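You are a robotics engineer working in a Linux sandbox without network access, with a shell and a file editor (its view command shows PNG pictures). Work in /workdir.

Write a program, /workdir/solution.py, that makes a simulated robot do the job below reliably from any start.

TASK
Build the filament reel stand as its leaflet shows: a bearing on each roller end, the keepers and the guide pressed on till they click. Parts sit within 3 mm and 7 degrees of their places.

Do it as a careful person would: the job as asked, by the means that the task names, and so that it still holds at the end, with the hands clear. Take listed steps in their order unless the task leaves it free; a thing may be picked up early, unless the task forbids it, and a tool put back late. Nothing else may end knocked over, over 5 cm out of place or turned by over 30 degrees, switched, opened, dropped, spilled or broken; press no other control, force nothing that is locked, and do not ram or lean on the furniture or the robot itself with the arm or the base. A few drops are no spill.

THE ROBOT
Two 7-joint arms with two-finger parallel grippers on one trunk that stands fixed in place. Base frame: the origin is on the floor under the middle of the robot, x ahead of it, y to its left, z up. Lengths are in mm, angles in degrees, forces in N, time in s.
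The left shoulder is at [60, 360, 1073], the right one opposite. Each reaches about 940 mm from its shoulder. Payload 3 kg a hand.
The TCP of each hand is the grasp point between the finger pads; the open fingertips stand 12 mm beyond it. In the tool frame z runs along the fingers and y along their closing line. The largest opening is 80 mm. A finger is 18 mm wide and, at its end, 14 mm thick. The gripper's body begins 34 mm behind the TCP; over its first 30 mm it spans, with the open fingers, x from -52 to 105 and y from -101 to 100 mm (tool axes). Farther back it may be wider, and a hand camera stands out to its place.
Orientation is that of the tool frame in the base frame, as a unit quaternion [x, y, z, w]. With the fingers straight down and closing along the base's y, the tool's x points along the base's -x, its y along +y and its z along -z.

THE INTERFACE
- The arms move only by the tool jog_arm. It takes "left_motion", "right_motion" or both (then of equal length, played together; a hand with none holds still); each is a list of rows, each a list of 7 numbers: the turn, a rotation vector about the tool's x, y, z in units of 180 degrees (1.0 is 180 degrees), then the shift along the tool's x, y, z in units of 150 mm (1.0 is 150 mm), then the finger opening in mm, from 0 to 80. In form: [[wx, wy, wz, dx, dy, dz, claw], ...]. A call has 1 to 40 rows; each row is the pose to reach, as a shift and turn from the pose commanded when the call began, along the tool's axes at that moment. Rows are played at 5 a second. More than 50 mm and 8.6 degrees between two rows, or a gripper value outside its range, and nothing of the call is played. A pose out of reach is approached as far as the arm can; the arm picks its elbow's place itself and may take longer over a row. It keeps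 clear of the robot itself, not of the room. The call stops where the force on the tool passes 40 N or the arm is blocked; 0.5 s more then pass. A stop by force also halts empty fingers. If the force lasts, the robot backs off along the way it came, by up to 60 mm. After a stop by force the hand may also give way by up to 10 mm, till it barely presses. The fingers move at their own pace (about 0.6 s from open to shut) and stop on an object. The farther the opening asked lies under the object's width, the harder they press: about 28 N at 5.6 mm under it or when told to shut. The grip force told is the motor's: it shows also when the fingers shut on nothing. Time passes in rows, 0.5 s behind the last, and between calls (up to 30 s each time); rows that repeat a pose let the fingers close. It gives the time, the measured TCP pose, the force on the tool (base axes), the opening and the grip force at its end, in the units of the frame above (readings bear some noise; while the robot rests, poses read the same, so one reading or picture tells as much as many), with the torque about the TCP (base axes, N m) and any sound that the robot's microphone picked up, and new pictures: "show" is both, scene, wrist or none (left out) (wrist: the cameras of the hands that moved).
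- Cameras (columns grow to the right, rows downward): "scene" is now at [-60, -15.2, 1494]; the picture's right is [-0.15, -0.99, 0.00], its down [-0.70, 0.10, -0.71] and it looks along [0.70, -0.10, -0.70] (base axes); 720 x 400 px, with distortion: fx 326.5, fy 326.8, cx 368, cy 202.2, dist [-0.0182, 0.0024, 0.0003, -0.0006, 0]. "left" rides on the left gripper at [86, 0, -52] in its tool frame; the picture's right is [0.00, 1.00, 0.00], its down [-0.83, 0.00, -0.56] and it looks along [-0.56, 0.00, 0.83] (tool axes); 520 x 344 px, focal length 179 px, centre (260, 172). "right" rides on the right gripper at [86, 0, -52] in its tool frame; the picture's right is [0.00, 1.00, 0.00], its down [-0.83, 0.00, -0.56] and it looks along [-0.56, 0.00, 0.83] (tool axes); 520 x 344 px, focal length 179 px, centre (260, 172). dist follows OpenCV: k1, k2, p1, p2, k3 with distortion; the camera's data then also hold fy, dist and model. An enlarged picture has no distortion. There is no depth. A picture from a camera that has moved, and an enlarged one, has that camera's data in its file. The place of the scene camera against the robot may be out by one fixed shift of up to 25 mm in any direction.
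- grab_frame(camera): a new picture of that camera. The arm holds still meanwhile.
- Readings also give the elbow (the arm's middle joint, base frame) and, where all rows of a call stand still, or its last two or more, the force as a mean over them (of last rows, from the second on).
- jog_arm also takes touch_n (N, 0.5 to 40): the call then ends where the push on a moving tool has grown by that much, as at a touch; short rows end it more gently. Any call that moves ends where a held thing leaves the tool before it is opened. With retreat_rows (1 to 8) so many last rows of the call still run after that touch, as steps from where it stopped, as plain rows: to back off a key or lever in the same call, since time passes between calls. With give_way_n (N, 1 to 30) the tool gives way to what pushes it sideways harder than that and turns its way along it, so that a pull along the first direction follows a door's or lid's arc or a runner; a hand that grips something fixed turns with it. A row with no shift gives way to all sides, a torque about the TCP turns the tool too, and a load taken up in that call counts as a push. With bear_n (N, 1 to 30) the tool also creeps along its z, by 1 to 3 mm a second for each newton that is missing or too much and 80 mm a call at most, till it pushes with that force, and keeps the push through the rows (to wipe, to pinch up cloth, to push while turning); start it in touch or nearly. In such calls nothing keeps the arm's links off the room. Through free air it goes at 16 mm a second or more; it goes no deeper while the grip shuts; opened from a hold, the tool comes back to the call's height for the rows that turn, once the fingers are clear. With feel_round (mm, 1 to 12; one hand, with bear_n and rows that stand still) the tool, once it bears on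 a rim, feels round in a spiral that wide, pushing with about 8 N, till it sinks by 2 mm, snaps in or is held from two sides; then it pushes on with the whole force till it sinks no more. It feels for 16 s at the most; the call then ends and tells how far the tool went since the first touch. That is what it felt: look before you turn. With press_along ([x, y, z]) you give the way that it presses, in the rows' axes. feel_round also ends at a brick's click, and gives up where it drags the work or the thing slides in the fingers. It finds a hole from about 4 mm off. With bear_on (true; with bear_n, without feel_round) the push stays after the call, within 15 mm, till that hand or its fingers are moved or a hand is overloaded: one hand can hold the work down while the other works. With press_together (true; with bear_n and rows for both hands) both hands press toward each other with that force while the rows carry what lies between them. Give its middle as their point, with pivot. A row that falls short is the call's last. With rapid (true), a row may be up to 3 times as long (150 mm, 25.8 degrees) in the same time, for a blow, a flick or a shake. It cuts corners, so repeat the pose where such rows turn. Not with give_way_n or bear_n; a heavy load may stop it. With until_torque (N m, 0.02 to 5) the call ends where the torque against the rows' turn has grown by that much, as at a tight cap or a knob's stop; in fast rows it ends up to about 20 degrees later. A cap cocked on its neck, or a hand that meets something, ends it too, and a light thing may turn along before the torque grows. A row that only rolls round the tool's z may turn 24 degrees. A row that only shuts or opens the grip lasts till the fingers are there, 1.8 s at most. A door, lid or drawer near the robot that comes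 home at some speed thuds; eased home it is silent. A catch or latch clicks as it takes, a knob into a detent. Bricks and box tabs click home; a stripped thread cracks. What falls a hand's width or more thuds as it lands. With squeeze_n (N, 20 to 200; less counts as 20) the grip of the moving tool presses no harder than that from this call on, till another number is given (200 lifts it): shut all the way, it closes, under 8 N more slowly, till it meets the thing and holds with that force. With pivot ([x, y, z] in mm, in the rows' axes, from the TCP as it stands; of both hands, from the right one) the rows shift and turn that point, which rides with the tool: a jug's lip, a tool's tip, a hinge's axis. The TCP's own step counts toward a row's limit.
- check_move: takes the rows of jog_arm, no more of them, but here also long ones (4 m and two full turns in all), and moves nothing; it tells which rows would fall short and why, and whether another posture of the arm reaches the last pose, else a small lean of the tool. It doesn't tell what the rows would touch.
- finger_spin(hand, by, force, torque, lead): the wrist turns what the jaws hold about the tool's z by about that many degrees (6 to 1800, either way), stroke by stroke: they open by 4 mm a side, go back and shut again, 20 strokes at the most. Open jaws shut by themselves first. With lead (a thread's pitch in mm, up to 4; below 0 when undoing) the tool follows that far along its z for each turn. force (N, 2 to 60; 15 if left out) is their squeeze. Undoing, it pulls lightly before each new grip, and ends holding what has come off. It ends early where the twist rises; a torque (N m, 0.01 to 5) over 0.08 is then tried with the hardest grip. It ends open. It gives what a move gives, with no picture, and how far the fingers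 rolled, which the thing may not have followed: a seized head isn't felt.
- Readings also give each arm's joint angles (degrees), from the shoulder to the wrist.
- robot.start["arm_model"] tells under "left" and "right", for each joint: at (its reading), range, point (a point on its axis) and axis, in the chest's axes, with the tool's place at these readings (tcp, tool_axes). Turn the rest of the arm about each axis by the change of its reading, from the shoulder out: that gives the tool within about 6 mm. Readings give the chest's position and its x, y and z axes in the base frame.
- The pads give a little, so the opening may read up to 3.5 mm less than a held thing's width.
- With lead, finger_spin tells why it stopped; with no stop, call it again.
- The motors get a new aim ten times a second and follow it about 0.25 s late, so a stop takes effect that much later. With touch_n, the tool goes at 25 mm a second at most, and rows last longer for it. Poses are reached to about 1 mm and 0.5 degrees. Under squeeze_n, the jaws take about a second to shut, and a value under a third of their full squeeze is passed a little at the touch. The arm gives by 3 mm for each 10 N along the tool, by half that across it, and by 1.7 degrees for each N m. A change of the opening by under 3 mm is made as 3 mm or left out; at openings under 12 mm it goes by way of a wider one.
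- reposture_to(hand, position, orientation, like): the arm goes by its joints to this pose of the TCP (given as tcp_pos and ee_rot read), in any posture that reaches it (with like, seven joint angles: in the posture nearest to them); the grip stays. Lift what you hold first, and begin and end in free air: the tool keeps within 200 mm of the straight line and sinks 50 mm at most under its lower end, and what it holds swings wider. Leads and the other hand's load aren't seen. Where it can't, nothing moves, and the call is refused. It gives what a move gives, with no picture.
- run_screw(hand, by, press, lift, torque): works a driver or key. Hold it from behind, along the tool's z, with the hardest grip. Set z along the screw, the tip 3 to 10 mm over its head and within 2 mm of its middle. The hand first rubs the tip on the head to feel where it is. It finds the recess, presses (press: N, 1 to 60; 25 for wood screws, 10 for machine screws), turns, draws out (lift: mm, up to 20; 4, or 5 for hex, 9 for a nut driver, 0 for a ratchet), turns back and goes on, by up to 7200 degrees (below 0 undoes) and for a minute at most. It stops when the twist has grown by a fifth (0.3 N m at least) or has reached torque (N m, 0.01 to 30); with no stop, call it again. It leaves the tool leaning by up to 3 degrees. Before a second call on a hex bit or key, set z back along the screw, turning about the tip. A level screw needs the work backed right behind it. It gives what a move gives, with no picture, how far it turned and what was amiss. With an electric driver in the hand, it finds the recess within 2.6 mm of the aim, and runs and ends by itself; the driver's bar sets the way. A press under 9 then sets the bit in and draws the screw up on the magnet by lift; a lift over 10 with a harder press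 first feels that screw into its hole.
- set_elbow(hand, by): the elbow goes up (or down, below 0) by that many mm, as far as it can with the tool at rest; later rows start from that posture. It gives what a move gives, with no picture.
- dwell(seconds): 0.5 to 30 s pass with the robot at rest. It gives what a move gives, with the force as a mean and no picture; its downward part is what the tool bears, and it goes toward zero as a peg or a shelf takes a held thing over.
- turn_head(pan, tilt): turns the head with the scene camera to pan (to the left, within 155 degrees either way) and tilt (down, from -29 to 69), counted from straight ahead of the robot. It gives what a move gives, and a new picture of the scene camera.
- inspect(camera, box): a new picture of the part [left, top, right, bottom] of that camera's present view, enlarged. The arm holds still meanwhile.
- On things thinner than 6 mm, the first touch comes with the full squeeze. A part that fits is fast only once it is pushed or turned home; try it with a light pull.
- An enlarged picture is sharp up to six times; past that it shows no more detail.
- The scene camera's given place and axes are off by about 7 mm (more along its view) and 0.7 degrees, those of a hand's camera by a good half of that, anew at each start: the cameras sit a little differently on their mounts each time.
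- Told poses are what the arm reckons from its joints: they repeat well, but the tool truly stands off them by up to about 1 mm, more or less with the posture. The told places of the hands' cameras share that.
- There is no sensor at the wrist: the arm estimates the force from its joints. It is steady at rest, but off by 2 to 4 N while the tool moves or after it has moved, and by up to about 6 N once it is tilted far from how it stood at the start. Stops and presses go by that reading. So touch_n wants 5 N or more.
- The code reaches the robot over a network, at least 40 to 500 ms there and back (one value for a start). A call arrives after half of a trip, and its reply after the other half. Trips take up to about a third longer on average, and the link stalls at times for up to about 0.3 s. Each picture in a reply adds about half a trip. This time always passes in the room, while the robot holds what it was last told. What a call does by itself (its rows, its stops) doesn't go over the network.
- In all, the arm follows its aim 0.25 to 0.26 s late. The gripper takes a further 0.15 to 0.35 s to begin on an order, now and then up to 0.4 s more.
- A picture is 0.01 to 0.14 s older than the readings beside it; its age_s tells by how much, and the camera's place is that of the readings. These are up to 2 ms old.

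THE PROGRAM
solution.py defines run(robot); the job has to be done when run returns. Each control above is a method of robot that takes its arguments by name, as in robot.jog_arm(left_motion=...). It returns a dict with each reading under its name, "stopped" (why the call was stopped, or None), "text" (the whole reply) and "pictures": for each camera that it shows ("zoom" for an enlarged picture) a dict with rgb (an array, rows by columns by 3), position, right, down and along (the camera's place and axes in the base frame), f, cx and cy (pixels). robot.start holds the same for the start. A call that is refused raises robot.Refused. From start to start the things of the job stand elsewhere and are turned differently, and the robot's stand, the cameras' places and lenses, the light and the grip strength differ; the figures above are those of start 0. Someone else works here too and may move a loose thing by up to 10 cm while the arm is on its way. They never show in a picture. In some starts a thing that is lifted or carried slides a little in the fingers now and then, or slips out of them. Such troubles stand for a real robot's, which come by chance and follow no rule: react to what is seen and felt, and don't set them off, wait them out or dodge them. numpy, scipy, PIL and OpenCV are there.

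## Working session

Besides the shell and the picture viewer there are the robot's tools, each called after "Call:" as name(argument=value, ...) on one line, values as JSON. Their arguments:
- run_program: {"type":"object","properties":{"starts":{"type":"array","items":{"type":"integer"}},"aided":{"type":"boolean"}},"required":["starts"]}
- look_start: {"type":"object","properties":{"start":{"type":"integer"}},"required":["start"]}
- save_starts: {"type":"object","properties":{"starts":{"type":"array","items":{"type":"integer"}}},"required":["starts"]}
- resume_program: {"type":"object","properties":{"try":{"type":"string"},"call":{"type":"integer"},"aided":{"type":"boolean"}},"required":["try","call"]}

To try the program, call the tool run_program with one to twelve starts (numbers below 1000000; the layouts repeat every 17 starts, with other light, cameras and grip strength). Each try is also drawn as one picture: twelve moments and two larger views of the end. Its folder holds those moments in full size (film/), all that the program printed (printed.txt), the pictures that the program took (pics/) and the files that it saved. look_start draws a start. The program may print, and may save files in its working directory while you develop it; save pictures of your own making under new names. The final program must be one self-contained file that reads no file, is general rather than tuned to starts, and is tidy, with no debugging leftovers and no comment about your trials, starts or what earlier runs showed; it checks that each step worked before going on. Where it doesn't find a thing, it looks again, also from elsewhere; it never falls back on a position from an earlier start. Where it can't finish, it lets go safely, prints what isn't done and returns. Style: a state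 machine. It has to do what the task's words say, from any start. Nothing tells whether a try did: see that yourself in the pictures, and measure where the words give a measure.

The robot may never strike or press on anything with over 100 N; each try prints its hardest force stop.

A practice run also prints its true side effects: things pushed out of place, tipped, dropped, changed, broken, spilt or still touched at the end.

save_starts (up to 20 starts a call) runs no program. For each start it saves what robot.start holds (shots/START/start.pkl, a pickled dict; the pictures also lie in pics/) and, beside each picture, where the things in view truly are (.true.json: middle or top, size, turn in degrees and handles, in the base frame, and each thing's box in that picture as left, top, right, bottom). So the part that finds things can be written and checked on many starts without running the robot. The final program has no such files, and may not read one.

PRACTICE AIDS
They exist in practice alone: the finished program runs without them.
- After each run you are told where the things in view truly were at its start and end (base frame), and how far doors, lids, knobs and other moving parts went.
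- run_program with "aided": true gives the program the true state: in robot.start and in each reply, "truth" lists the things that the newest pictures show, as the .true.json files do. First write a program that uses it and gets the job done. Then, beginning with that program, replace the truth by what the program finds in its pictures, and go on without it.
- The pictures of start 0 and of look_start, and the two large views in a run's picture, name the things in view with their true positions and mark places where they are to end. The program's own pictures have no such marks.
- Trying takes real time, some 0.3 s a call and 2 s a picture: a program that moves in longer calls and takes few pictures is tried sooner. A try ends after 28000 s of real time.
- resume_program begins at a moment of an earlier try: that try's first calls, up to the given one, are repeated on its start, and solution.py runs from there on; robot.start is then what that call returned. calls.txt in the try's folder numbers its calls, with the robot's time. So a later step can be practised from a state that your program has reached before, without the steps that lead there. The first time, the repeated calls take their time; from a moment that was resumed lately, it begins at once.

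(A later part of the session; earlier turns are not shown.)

```bash
cd /workdir && ls -la . src exp tools && wc -l src/*.py
```

```text
.:
total 152
drwxr-xr-x 11 agent agent   4096 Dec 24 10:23 .
drwxr-xr-x 22 root  root    4096 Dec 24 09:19 ..
drwxr-xr-x  2 agent agent   4096 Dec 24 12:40 __pycache__
drwxr-xr-x  2 agent agent   4096 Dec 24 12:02 exp
drwxr-xr-x  2 agent agent   4096 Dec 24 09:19 pics
drwxr-xr-x 56 agent agent   4096 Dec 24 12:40 runs
drwxr-xr-x 19 agent agent   4096 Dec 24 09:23 shots
-rw-r--r--  1 agent agent 107946 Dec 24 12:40 solution.py
drwxr-xr-x  2 agent agent   4096 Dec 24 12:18 src
drwxr-xr-x  3 agent agent   4096 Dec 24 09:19 start0
drwxr-xr-x  2 agent agent   4096 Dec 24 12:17 tools
drwxr-xr-x  2 agent agent   4096 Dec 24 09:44 view

exp:
total 1472
drwxr-xr-x  2 agent agent    4096 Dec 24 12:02 .
drwxr-xr-x 11 agent agent    4096 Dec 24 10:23 ..
-rw-r--r--  1 agent agent     699 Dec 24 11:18 b1.py
-rw-r--r--  1 agent agent    4533 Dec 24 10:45 ba.py
-rw-r--r--  1 agent agent    2271 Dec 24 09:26 base0.py
-rw-r--r--  1 agent agent     845 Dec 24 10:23 c2.py
-rw-r--r--  1 agent agent    1132 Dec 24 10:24 col.py
-rw-r--r--  1 agent agent    1717 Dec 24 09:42 collect1.py
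-rw-r--r--  1 agent agent    4077 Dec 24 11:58 dev.py
-rw-r--r--  1 agent agent    1036 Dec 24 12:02 drop.py
-rw-r--r--  1 agent agent    1234 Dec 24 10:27 f1.py
-rw-r--r--  1 agent agent    1822 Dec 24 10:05 fing.py
-rw-r--r--  1 agent agent    2545 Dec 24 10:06 fing2.py
-rw-r--r--  1 agent agent     429 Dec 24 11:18 g1.py
-rw-r--r--  1 agent agent    4184 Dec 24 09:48 hand0.py
-rw-r--r--  1 agent agent     746 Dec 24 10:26 leaf.py
-rw-r--r--  1 agent agent    1843 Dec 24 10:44 lib.py
-rw-r--r--  1 agent agent    2486 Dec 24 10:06 m2.py
-rw-r--r--  1 agent agent    5936 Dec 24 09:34 measure.py
-rw-r--r--  1 agent agent    3255 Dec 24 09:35 models.py
-rw-r--r--  1 agent agent     448 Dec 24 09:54 off.py
-rw-r--r--  1 agent agent    2005 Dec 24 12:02 p1.py
-rw-r--r--  1 agent agent    1996 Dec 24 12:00 p2.py
-rw-r--r--  1 agent agent     705 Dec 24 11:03 r1.py
-rw-r--r--  1 agent agent    1781 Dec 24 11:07 r2.py
-rw-r--r--  1 agent agent    1027 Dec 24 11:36 r3.py
-rw-r--r--  1 agent agent     403 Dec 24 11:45 r4.py
-rw-r--r--  1 agent agent 1323083 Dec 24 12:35 rooms.pkl
-rw-r--r--  1 agent agent    1001 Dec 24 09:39 t2.py
-rw-r--r--  1 agent agent    1238 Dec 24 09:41 t3.py
-rw-r--r--  1 agent agent    1035 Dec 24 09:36 t_kin.py
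-rw-r--r--  1 agent agent     519 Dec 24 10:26 tab.py
-rw-r--r--  1 agent agent    1205 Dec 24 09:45 x1.py
-rw-r--r--  1 agent agent    1309 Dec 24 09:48 x2.py
-rw-r--r--  1 agent agent     824 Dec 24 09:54 x3.py
-rw-r--r--  1 agent agent     753 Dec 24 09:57 x4.py
-rw-r--r--  1 agent agent     593 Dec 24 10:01 x5.py
-rw-r--r--  1 agent agent     543 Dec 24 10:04 x6.py
-rw-r--r--  1 agent agent    1241 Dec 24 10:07 x7.py
-rw-r--r--  1 agent agent    1578 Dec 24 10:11 x8.py
-rw-r--r--  1 agent agent    1292 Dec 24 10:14 x9.py
-rw-r--r--  1 agent agent     338 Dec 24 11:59 y1.py

src:
total 128
drwxr-xr-x  2 agent agent  4096 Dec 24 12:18 .
drwxr-xr-x 11 agent agent  4096 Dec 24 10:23 ..
-rw-r--r--  1 agent agent  2735 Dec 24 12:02 a_math.py
-rw-r--r--  1 agent agent  8157 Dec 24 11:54 b_shape.py
-rw-r--r--  1 agent agent 10915 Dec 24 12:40 c_parts.py
-rw-r--r--  1 agent agent 12194 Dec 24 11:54 d_view.py
-rw-r--r--  1 agent agent  3099 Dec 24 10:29 e_kin.py
-rw-r--r--  1 agent agent  8290 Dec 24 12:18 f_hand.py
-rw-r--r--  1 agent agent  5967 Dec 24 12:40 g_room.py
-rw-r--r--  1 agent agent 13417 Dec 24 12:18 h_find.py
-rw-r--r--  1 agent agent 20065 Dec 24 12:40 i_plan.py
-rw-r--r--  1 agent agent  8854 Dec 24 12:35 j_work.py
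-rw-r--r--  1 agent agent  8967 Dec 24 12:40 k_main.py

tools:
total 60
drwxr-xr-x  2 agent agent 4096 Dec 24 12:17 .
drwxr-xr-x 11 agent agent 4096 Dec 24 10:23 ..
-rwxr-xr-x  1 agent agent   89 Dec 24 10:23 b.sh
-rwxr-xr-x  1 agent agent  101 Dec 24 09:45 bx.sh
-rw-r--r--  1 agent agent  380 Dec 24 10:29 ed.py
-rw-r--r--  1 agent agent 1529 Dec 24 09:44 layouts.py
-rwxr-xr-x  1 agent agent  199 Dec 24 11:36 lg.sh
-rw-r--r--  1 agent agent  777 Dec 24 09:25 mont.py
-rw-r--r--  1 agent agent  379 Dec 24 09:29 ms.py
-rw-r--r--  1 agent agent  309 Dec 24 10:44 ov.py
-rw-r--r--  1 agent agent  912 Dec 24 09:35 rect.py
-rw-r--r--  1 agent agent 1352 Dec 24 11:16 replay.py
-rw-r--r--  1 agent agent 1172 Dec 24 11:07 res.py
-rwxr-xr-x  1 agent agent  354 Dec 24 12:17 sh.sh
-rw-r--r--  1 agent agent  903 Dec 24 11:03 tape.py
   109 src/a_math.py
   181 src/b_shape.py
   246 src/c_parts.py
   239 src/d_view.py
    65 src/e_kin.py
   182 src/f_hand.py
   144 src/g_room.py
   268 src/h_find.py
   417 src/i_plan.py
   213 src/j_work.py
   214 src/k_main.py
  2278 total
```

```bash
cd /workdir && cat src/a_math.py src/b_shape.py src/c_parts.py
```

```text
"""Builds the filament reel stand: cheeks, rollers, bearings, keepers, post and guide."""

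import collections
import copy
import functools
import itertools
from dataclasses import dataclass, field, replace

import cv2
import numpy as np
from scipy.spatial import cKDTree
from scipy.spatial.transform import Rotation


# ---------------------------------------------------------------- poses (4 x 4; mm and degrees)

def shift(x=0.0, y=0.0, z=0.0):
    pose = np.eye(4)
    pose[:3, 3] = x, y, z
    return pose


def turn(x=0.0, y=0.0, z=0.0):
    """The pose that turns by this rotation vector."""
    pose = np.eye(4)
    pose[:3, :3] = cv2.Rodrigues(np.radians([float(x), float(y), float(z)]))[0]
    return pose


def inverse(pose):
    back = np.eye(4)
    back[:3, :3] = pose[:3, :3].T
    back[:3, 3] = -pose[:3, :3].T @ pose[:3, 3]
    return back


def apply(pose, points):
    return np.asarray(points, float) @ pose[:3, :3].T + pose[:3, 3]


def place_of(pose):
    return pose[:3, 3].copy()


def turn_of(pose):
    return Rotation.from_matrix(pose[:3, :3]).as_rotvec(degrees=True)


def heading(vector):
    return float(np.degrees(np.arctan2(vector[1], vector[0])))


def wrap(angle):
    return (angle + 180.0) % 360.0 - 180.0


def length(vector):
    return np.linalg.norm(vector, axis=-1)


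def unit(vector):
    vector = np.asarray(vector, float)
    return vector / np.maximum(length(vector), 1e-12)[..., None]


def angle_between(a, b):
    return float(np.degrees(np.arccos(np.clip(unit(a) @ unit(b), -1.0, 1.0))))


def apart(a, b):
    """The distance and the angle between two poses."""
    return float(length(a[:3, 3] - b[:3, 3])), float(length(turn_of(inverse(a) @ b)))


def nudged(pose, step):
    """The pose shifted by step[:3] and turned about its own origin by step[3:], in outer axes."""
    moved = turn(*step[3:]) @ pose
    moved[:3, 3] = pose[:3, 3] + step[:3]
    return moved


def step_between(a, b):
    """The step that nudges pose a into pose b."""
    return np.r_[b[:3, 3] - a[:3, 3], turn_of(b @ inverse(a))]


def between(a, b, share):
    return nudged(a, share * step_between(a, b))


def line(start, end, pace, spin=6.0):
    """The poses from start (left out) to end, in steps of at most this shift and turn."""
    distance, angle = apart(start, end)
    count = int(max(1, np.ceil(distance / pace), np.ceil(angle / spin)))
    return [between(start, end, (k + 1) / count) for k in range(count)]


def levelled(pose, z):
    return shift(*pose[:2, 3], z) @ turn(z=heading(pose[:3, 0]))


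def pose_from(axes, place):
    pose = shift(*place)
    pose[:3, :3] = Rotation.from_matrix(np.transpose(axes)).as_matrix()
    return pose


UP = np.array([0.0, 0.0, 1.0])
DOWN = turn(y=180)


# ---------------------------------------------------------------- solid shapes

def loft(rings, caps=(True, True)):
    """The faces of a solid through these rings, which run anticlockwise seen from its last end."""
    rings = [np.asarray(ring, float) for ring in rings]
    faces = []
    for low, high in zip(rings, rings[1:]):
        faces += [[np.array([low[i - 1], low[i], high[i], high[i - 1]])] for i in range(len(low))]
    return faces + [[rings[0][::-1]]] * caps[0] + [[rings[-1]]] * caps[1]


def level(outline, z):
    return np.c_[outline, np.full(len(outline), z)]


def rectangle(half_x, half_y, z):
    return level([(-half_x, -half_y), (half_x, -half_y), (half_x, half_y), (-half_x, half_y)], z)


def arc(x, y, radius, first, last, count):
    angles = np.radians(np.linspace(first, last, count))
    return list(zip(x + radius * np.cos(angles), y + radius * np.sin(angles)))


def lathe(profile, count=32, caps=(True, True)):
    return loft([level(arc(0, 0, r, 0, 360, count + 1)[:-1], z) for r, z in profile], caps)


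def placed(pose, faces):
    return [[apply(pose, loop) for loop in face] for face in faces]


def block(x, y, z):
    outline = [(x[0], y[0]), (x[1], y[0]), (x[1], y[1]), (x[0], y[1])]
    return loft([level(outline, z[0]), level(outline, z[1])])


def slab(outline, y_from, y_to):
    """An anticlockwise outline in (x, z), drawn out along y."""
    return placed(turn(x=90), loft([level(outline, -y_to), level(outline, -y_from)]))


def plate(loops, z_from, z_to):
    """An anticlockwise outline followed by clockwise holes, drawn out along z."""
    faces = [[level(loop, z_to) for loop in loops], [level(loop[::-1], z_from) for loop in loops]]
    for loop in loops:
        faces += loft([level(loop, z_from), level(loop, z_to)], (False, False))
    return faces


def box_corners(low, high):
    return np.array(list(itertools.product(*zip(low, high))), float)


def spaced_along(tails, heads, spans, spacing):
    """Evenly spaced points along segments of these spans, and the segments' directions."""
    ends = np.cumsum(spans)
    marks = np.arange(spacing / 2, spans.sum(), spacing)
    segment = np.minimum(np.searchsorted(ends, marks), len(ends) - 1)
    back = (ends[segment] - marks) / spans[segment]
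    return heads[segment] - back[:, None] * (heads - tails)[segment], unit(heads - tails)[segment]


class Wires:
    """Bare edges, given as (tail, head) pairs, that hide nothing."""

    def __init__(self, segments):
        self.tails, self.heads = np.array(segments, float).transpose(1, 0, 2)

    def edge_points(self, eye, spacing):
        spans = length(unit(self.heads - eye) - unit(self.tails - eye))
        return spaced_along(self.tails, self.heads, spans, spacing)

    def hides(self, eye, points):
        return np.zeros(len(points), bool)


def circles(radii, z):
    rings = [level(arc(0, 0, radius, 0, 360, 49), z) for radius in radii]
    return Wires([pair for ring in rings for pair in zip(ring, ring[1:])])


class Group:
    """Several (shape, pose) pairs taken as one rigid shape."""

    def __init__(self, members):
        self.members = [(shape, pose, inverse(pose)) for shape, pose in members]

    def edge_points(self, eye, spacing):
        points, ways = [], []
        for shape, pose, back in self.members:
            own_points, own_ways = shape.edge_points(apply(back, eye), spacing)
            points.append(apply(pose, own_points))
            ways.append(own_ways @ pose[:3, :3].T)
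        return np.vstack(points), np.vstack(ways)

    def hides(self, eye, points):
        return np.any([shape.hides(apply(back, eye), apply(back, points))
                       for shape, _, back in self.members], 0)


class Shape:
    """Flat faces (each a list of loops), with the edges that a camera can see of them."""

    def __init__(self, faces):
        self.faces = faces
        self.normals = unit([np.cross(f[0], np.roll(f[0], -1, 0)).sum(0) for f in faces])
        self.offsets = np.array([n @ f[0].mean(0) for n, f in zip(self.normals, faces)])
        self.tails = np.vstack([loop for f in faces for loop in f])
        self.heads = np.vstack([np.roll(loop, -1, 0) for f in faces for loop in f])
        self.owner = np.concatenate([[i] * len(loop) for i, f in enumerate(faces) for loop in f])
        waiting, pairs = {}, []
        for i, (tail, head) in enumerate(zip(self.tails.round(3), self.heads.round(3))):
            twin = waiting.pop((tuple(head), tuple(tail)), None)
            if twin is None:
                waiting[tuple(tail), tuple(head)] = i
            else:
                pairs.append((i, twin))
        pairs = np.array(pairs)
        self.edges, self.sides = pairs[:, 0], self.owner[pairs]
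        bend = (self.normals[self.sides[:, 0]] * self.normals[self.sides[:, 1]]).sum(1)
        self.sharp = bend < np.cos(np.radians(40))
        self.low, self.high = self.tails.min(0), self.tails.max(0)
        self.middle, self.corners = (self.low + self.high) / 2, box_corners(self.low, self.high)
        self.vertices = np.unique(self.tails.round(2), axis=0)

    def cloud(self):
        """Points a few millimetres apart on all edges, on the top and on the long sides."""
        points = [self.vertices,
                  spaced_along(self.tails, self.heads, length(self.heads - self.tails), 2.0)[0]]
        for way in np.array([UP, (0, 1, 0), (0, -1, 0)]):
            ticks = [[middle] if flat else np.arange(low, high, 7)
                     for flat, low, middle, high in zip(way, self.low, self.middle, self.high)]
            points.append(self.hits(900 * way, np.array(list(itertools.product(*ticks)))))
        points = np.vstack(points)
        return points[np.unique(points // 4, axis=0, return_index=True)[1]]

    def skin(self):
        """A few dozen points spread over the faces."""
        dice = np.random.default_rng(0)
        points = [self.hits(eye, dice.uniform(self.low, self.high, (60, 3)))
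                  for eye in rectangle(500, 500, 900)]
        return dice.permutation(np.vstack(points))[:48]

    def hits(self, eye, points):
        shares = self.ray_shares(eye, points)
        return eye + (points - eye)[shares < np.inf] * shares[shares < np.inf, None]

    def edge_points(self, eye, spacing):
        """Points on the edges that face the eye, this many radians apart, and their directions."""
        front = (self.normals @ eye > self.offsets)[self.sides]
        edges = self.edges[(front[:, 0] != front[:, 1]) | (self.sharp & front[:, 0])]
        tails, heads = self.tails[edges], self.heads[edges]
        return spaced_along(tails, heads, length(unit(heads - eye) - unit(tails - eye)), spacing)

    def hides(self, eye, points):
        """Which of the points lie behind a face, seen from the eye."""
        return self.ray_shares(eye, points) < 1 - 0.4 / length(points - eye)

    def ray_shares(self, eye, points):
        """At what share of the way from the eye to each point its ray meets the shape."""
        height = self.normals @ eye - self.offsets
        sides = np.flatnonzero(height[self.owner] > 0)
        faces, firsts, owner = np.unique(self.owner[sides], return_index=True, return_inverse=True)
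        rays = (points - eye).astype(np.float32)
        if not len(sides):
            return np.full(len(rays), np.inf)
        tails, heads = self.tails[sides] - eye, self.heads[sides] - eye
        with np.errstate(divide="ignore", invalid="ignore"):
            share = (-height[faces] / (rays @ self.normals[faces].T)).astype(np.float32)
            across = unit(np.cross(self.normals[faces], (0.31, 0.53, 0.79)))
            hit = (share * (rays @ across.T.astype(np.float32)))[:, owner]
            rises = hit >= (tails * across[owner]).sum(1).astype(np.float32)
            spans = rises != (hit >= (heads * across[owner]).sum(1).astype(np.float32))
            beside = (rays @ np.cross(tails, heads).T.astype(np.float32) > 0) == rises
            inside = np.logical_xor.reduceat(spans & beside, firsts, axis=1) & (share > 0)
        return np.where(inside, share, np.inf).min(1)


# ---------------------------------------------------------------- the parts of the kit

TABLE = 740.0
WORKPLACE = np.array([670.0, -110.0, TABLE])


def base_shape():
    """On its feet, the middle of the plate at the origin, the socket's tab toward +x."""
    def rounded(x, y, radius, quarters):
        signs = [(-1, -1), (1, -1), (1, 1), (-1, 1)]
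        return [point for q in quarters
                for point in arc(signs[q][0] * (x - radius), signs[q][1] * (y - radius), radius,
                                 180 + 90 * q, 270 + 90 * q, 5)]

    def well(x, y, top):
        return loft([rectangle(x + wider, y + wider, z) for wider, z in
                     [(3.4, 7.9), (3.4, top), (1.3, top), (0, top - 3), (0, 7.92)]])

    outline = (rounded(88.1, 62.1, 6, (0, 1)) + [(88.1, -19)] + rounded(122, 19, 6, (1, 2))
               + [(88.1, 19)] + rounded(88.1, 62.1, 6, (2, 3)))
    faces = plate([outline, rounded(62.1, 24, 10, range(4))[::-1]], 2.3, 7.9)
    for y in (-48, 48):
        faces += placed(shift(y=y), well(80.5, 6.27, 17))
    return Shape(faces + placed(shift(106), well(7.36, 7.36, 22)))


def cheek_shape():
    """Upright, with the bearing pockets toward +y."""
    def outline(half_width, height):
        points = [(-80, 0.1), (80, 0.1), (80, 39.9)]
        for x in (55, -55):
            points += [(x + half_width + 1.9, 39.9), (x + half_width, 36.9)]
            points += arc(x, height, half_width / np.cos(np.radians(15)), -15, -165, 6)
            points += [(x - half_width, 36.9), (x - half_width - 1.9, 39.9)]
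        return points + [(-80, 39.9)]

    faces = slab(outline(6.27, 25.9), -5.95, -2.46) + slab(outline(11.26, 25.6), -2.45, 5.95)
    for x in (-22, 22):
        faces += placed(shift(x), lathe([(2.97, 39.9), (2.97, 45.75), (2, 47)], 16))
    return Shape(faces)


def roller_shape():
    half = [(14.05, 37), (17, 39.1), (17, 41.05), (5.7, 41.05), (5.7, 46.4), (3.9, 46.4),
            (3.9, 52.5), (2.75, 54)]
    return Shape(lathe([(radius, -z) for radius, z in half[::-1]] + half, 24))


def bearing_shape():
    half = [(10.9, 3.4), (9.5, 3.4), (9.5, 3.2), (6.15, 3.2), (6.15, 3.4), (4.15, 3.4)]
    lower = [(radius, -z) for radius, z in half[::-1]]
    return Shape(lathe(lower + half + lower[:1], 32, (False, False)))


def keeper_shape():
    """The underside between its holes at the origin, the tabs toward +y."""
    holes = [arc(x, 0, 3.28, 360, 0, 17)[:-1] for x in (-22, 22)]
    faces = plate([[(-80, -6), (80, -6), (80, 9.27), (-80, 9.27)], *holes], 0, 8.5)
    for x in (-55, 55):
        faces += block((x - 12.1, x + 12.1), (6.4, 9.27), (-7.1, -0.01))
    return Shape(faces)


def post_shape():
    return Shape(loft([rectangle(half, half, z) for half, z in
                       [(7, 0), (7, 45.9), (4.05, 45.9), (4.05, 51.2), (3.1, 54)]]))


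def guide_shape():
    """Upright, with the eyelet along x."""
    body = placed(turn(z=90), slab([(-9, 0), (9, 0)] + arc(0, 18.8, 9, 0, 180, 13), -9, 9))
    return Shape(body + placed(shift(z=19.2) @ turn(y=90), lathe([(3.55, -9.9), (3.55, 9.9)], 16)))


def roller_board_shape():
    faces = block((-130, 130), (-68, 68), (0, 10))
    for x, y in itertools.product((-105, -50), (-32, 32)):
        faces += placed(shift(x, y), lathe([(7, 10), (7, 18), (3.7, 18), (3.7, 24)], 12))
    for x, y in itertools.product((37, 87), (-35, 35)):
        faces += block((x - 4, x + 4), (y - 20, y + 20), (10, 24))
    return Shape(faces)


def keeper_board_shape():
    faces = block((-88, 88), (-42, 42), (0, 10))
    for x, y in itertools.product((-36, 36), (-24, 24)):
        faces += block((x - 5, x + 5), (y - 6, y + 6), (10, 20.5))
    return Shape(faces)


@dataclass(eq=False)
class Grasp:
    """The tool's pose in a part's frame, and the ways in which closing fingers may tip the part.

    Not every grasp that moves a part can also seat it.
    """
    pose: np.ndarray
    width: float
    cost: float
    tips: tuple = ()
    seats: bool = True
    on_edges: bool = False
    by_corner: bool = False


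def fan(frame, width, tilts, cost=0.0, depth=None, **traits):
    """Grasps that close along the frame's y and lean about it, away from its z.

    The TCP lies on the frame's origin; with a depth, the fingertips end that far under it instead.
    """
    grasps = []
    for tilt in tilts:
        tool = DOWN @ turn(y=tilt)
        if depth is not None:
            tool = shift(z=-depth - apply(tool, [(-8.8, 0, 12), (8.8, 0, 12)])[:, 2].min()) @ tool
        grasps.append(Grasp(frame @ tool, width, cost + abs(tilt) / 30, **traits))
    return grasps


@dataclass(eq=False)
class Kind:
    """A sort of part.

    twins: the turns that leave it looking the same; stances: the turns in which it can be stood on
    the table, the usual one first; tumbles: further turns in which it may come to lie; perch: the
    height of its origin on its board; entry: how deep it goes home; press: the force this takes.
    """
    name: str
    shape: Shape
    colour: str = ""
    twins: list = field(default_factory=lambda: [turn()])
    stances: list = field(default_factory=lambda: [turn()])
    tumbles: list = field(default_factory=list)
    grasps: list = field(default_factory=list)
    perch: float = 0.0
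    entry: float = 0.0
    press: float = 0.0
    clicks: bool = False

    @property
    def is_round(self):
        return len(self.twins) > 4

    @property
    def size(self):
        return self.shape.high - self.shape.low

    def lying(self, pose, floor=TABLE):
        return shift(z=floor - apply(pose, self.shape.vertices)[:, 2].min()) @ pose


HALF_TURNS = [turn(), turn(z=180)]
QUARTER_TURNS = [turn(z=z) for z in range(0, 360, 90)]
ALL_ROUND = [turn(z=z) @ turn(x=x) for x in (0, 180) for z in range(0, 360, 15)]
UPRIGHT_OR_ON_END = [turn(), turn(y=90), turn(y=-90)]
ROLLED = [turn(x=x) for x in range(30, 360, 30)]
PAD_CORNER = np.array([-8.5, 0.0, 11.3])
CORNER_BITE = 2.4
SEAL = circles([9.47, 6.13], 3.3)
PIN_TIP = circles([2.75], 3.6)

BASE = Kind("base", base_shape(), "plain")
CHEEK = Kind("cheek", cheek_shape(), "blue", stances=UPRIGHT_OR_ON_END, tumbles=ROLLED,
             entry=9, press=10)
ROLLER = Kind("roller", roller_shape(), "plain", ALL_ROUND, [turn(y=90)], [turn(y=70)],
              perch=30, entry=30)
BEARING = Kind("bearing", bearing_shape(), "plain", ALL_ROUND, perch=21.5,
               tumbles=[turn(y=y) for y in (30, 60, 90)])
KEEPER = Kind("keeper", keeper_shape(), "orange", stances=UPRIGHT_OR_ON_END, tumbles=ROLLED,
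              perch=20.5, entry=7.1, press=30, clicks=True)
POST = Kind("post", post_shape(), "blue", QUARTER_TURNS, entry=14, press=10,
            tumbles=[turn(y=y) for y in (90, 65, 115)])
GUIDE = Kind("guide", guide_shape(), "orange", HALF_TURNS, entry=8, press=26, clicks=True,
             tumbles=[turn(x=90), turn(y=87), turn(x=55), turn(y=55)])
ROLLER_BOARD = Kind("roller board", roller_board_shape())
KEEPER_BOARD = Kind("keeper board", keeper_board_shape())

# Grasps for parts that stand as usual.
LEANS = (0, 10, -10, 20, -20, 30, -30, 40, 50)
TIPS = tuple(shift(z=35) @ turn(x=x) @ shift(z=-35) for x in (10, -10, 17, -17, 24, -24))
for half_turn in HALF_TURNS:
    for along in (0, -34, 34):
        CHEEK.grasps += fan(shift(along, 0, 35) @ half_turn, 12, LEANS, abs(along) / 20, tips=TIPS)
    for across in (-48, 48):
        BASE.grasps += fan(shift(0, across, 17) @ half_turn, 19.3, LEANS, 1, depth=6.5)
    for along in (0, -12, 12):
        KEEPER.grasps += fan(shift(along, 1.6, 8.5) @ half_turn, 15.3, LEANS, abs(along) / 6, 5.7)
for along, above in itertools.product((0, -18, 18), (3, 7.5)):
    ROLLER.grasps += fan(turn(y=-90) @ shift(along, 0, above), 28, LEANS, abs(along) / 9 + above - 3)
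POST.grasps += fan(shift(z=41), 14, LEANS + (60,))
GUIDE.grasps += fan(shift(z=14), 18, LEANS, depth=11.5)
GUIDE.grasps += fan(shift(z=14) @ turn(z=90), 18.5, LEANS, 1.5, depth=11.5)
BEARING.grasps += [Grasp(shift(z=3.5 - CORNER_BITE) @ DOWN @ turn(y=tilt) @ shift(*-PAD_CORNER),
                         22, abs(tilt - 55) / 5, by_corner=True) for tilt in (55, 50, 60)]

# Grasps for parts that have tumbled, stand on end, or are turned awkwardly.
for half_turn in HALF_TURNS:
    for roll, along, depth in itertools.product((90, -90), (0, 35, -35, 73), (3.5, 0.5)):
        CHEEK.grasps += fan(shift(z=20) @ turn(x=roll) @ half_turn @ shift(along), 40, LEANS,
                            abs(along) / 40 + 3.5 - depth, depth, seats=False)
    for roll, width, depth in ((0, 15.3, 2), (180, 15.3, 2), (90, 8.5, 4), (-90, 8.5, 4),
                               (-30, 17.5, 4.5)):
        for along in (0, 32, -32):
            KEEPER.grasps += fan(shift(0, 1.6, 4.25) @ turn(x=roll) @ half_turn @ shift(along),
                                 width, LEANS, 1 + abs(along) / 40, depth, on_edges=roll == -30,
                                 seats=roll == -30 and not along)
    CHEEK.grasps += fan(half_turn @ shift(72, 0, 31), 12, (45, 55), seats=False)
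    KEEPER.grasps += fan(shift(y=1.6) @ half_turn @ shift(70), 15.3, (42, 50), depth=2, seats=False)
for twist in (20, -20, 45):
    POST.grasps += fan(shift(z=41) @ turn(z=twist), 19, LEANS + (60,), 1,
                       seats=False, on_edges=True)
    for quarter_turn in QUARTER_TURNS[:2]:
        GUIDE.grasps += fan(shift(z=14) @ quarter_turn @ turn(z=twist), 24, LEANS, 1, depth=9,
                            seats=False, on_edges=True)
for lean, half_turn in itertools.product(LEANS, HALF_TURNS):
    toward_top = bool(lean * half_turn[0, 0] >= 30)
    POST.grasps += fan(shift(z=39) @ turn(y=-90) @ half_turn, 14, [lean], 1, 4.5, seats=toward_top)
    for quarter_turn, width in zip(QUARTER_TURNS, (18, 19)):
        GUIDE.grasps += fan(shift(z=14) @ quarter_turn @ turn(y=-90) @ half_turn, width, [lean],
                            1, 6.5, seats=toward_top)
BEARING.grasps += fan(turn(), 22, LEANS, depth=1.6, seats=False)

# A point on top of a part, on which the shut fingertips can bear.
TOP = Kind("top", None, twins=[turn(z=z) for z in range(0, 360, 30)],
           grasps=fan(turn(), 0, (0, 25, -25, 40, 55), depth=0))

# The leaflet's steps: a kind of part, and its places in the base's frame.
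STEPS = [
    (CHEEK, [side @ shift(0, 48, 8) for side in HALF_TURNS]),
    (ROLLER, [shift(x, 0, 33.6) @ turn(z=90) @ turn(y=90) for x in (-55, 55)]),
    (BEARING, [side @ shift(x, 50.4, 33.6) @ turn(z=90) @ turn(y=90)
               for side in HALF_TURNS for x in (-55, 55)]),
    (KEEPER, [side @ shift(0, 48, 48) for side in HALF_TURNS]),
    (POST, [shift(106, 0, 8)]),
    (GUIDE, [shift(106, 0, 54)]),
]
COUNTS = {BASE: 1, **{kind: len(seats) for kind, seats in STEPS}}

# Where the boards carry their parts.
PERCHES = {
    ROLLER_BOARD: {BEARING: [(x, y) for x in (-105, -50) for y in (-32, 32)],
                   ROLLER: [(62, -35), (62, 35)]},
    KEEPER_BOARD: {KEEPER: [(0, -24), (0, 24)]},
}
```

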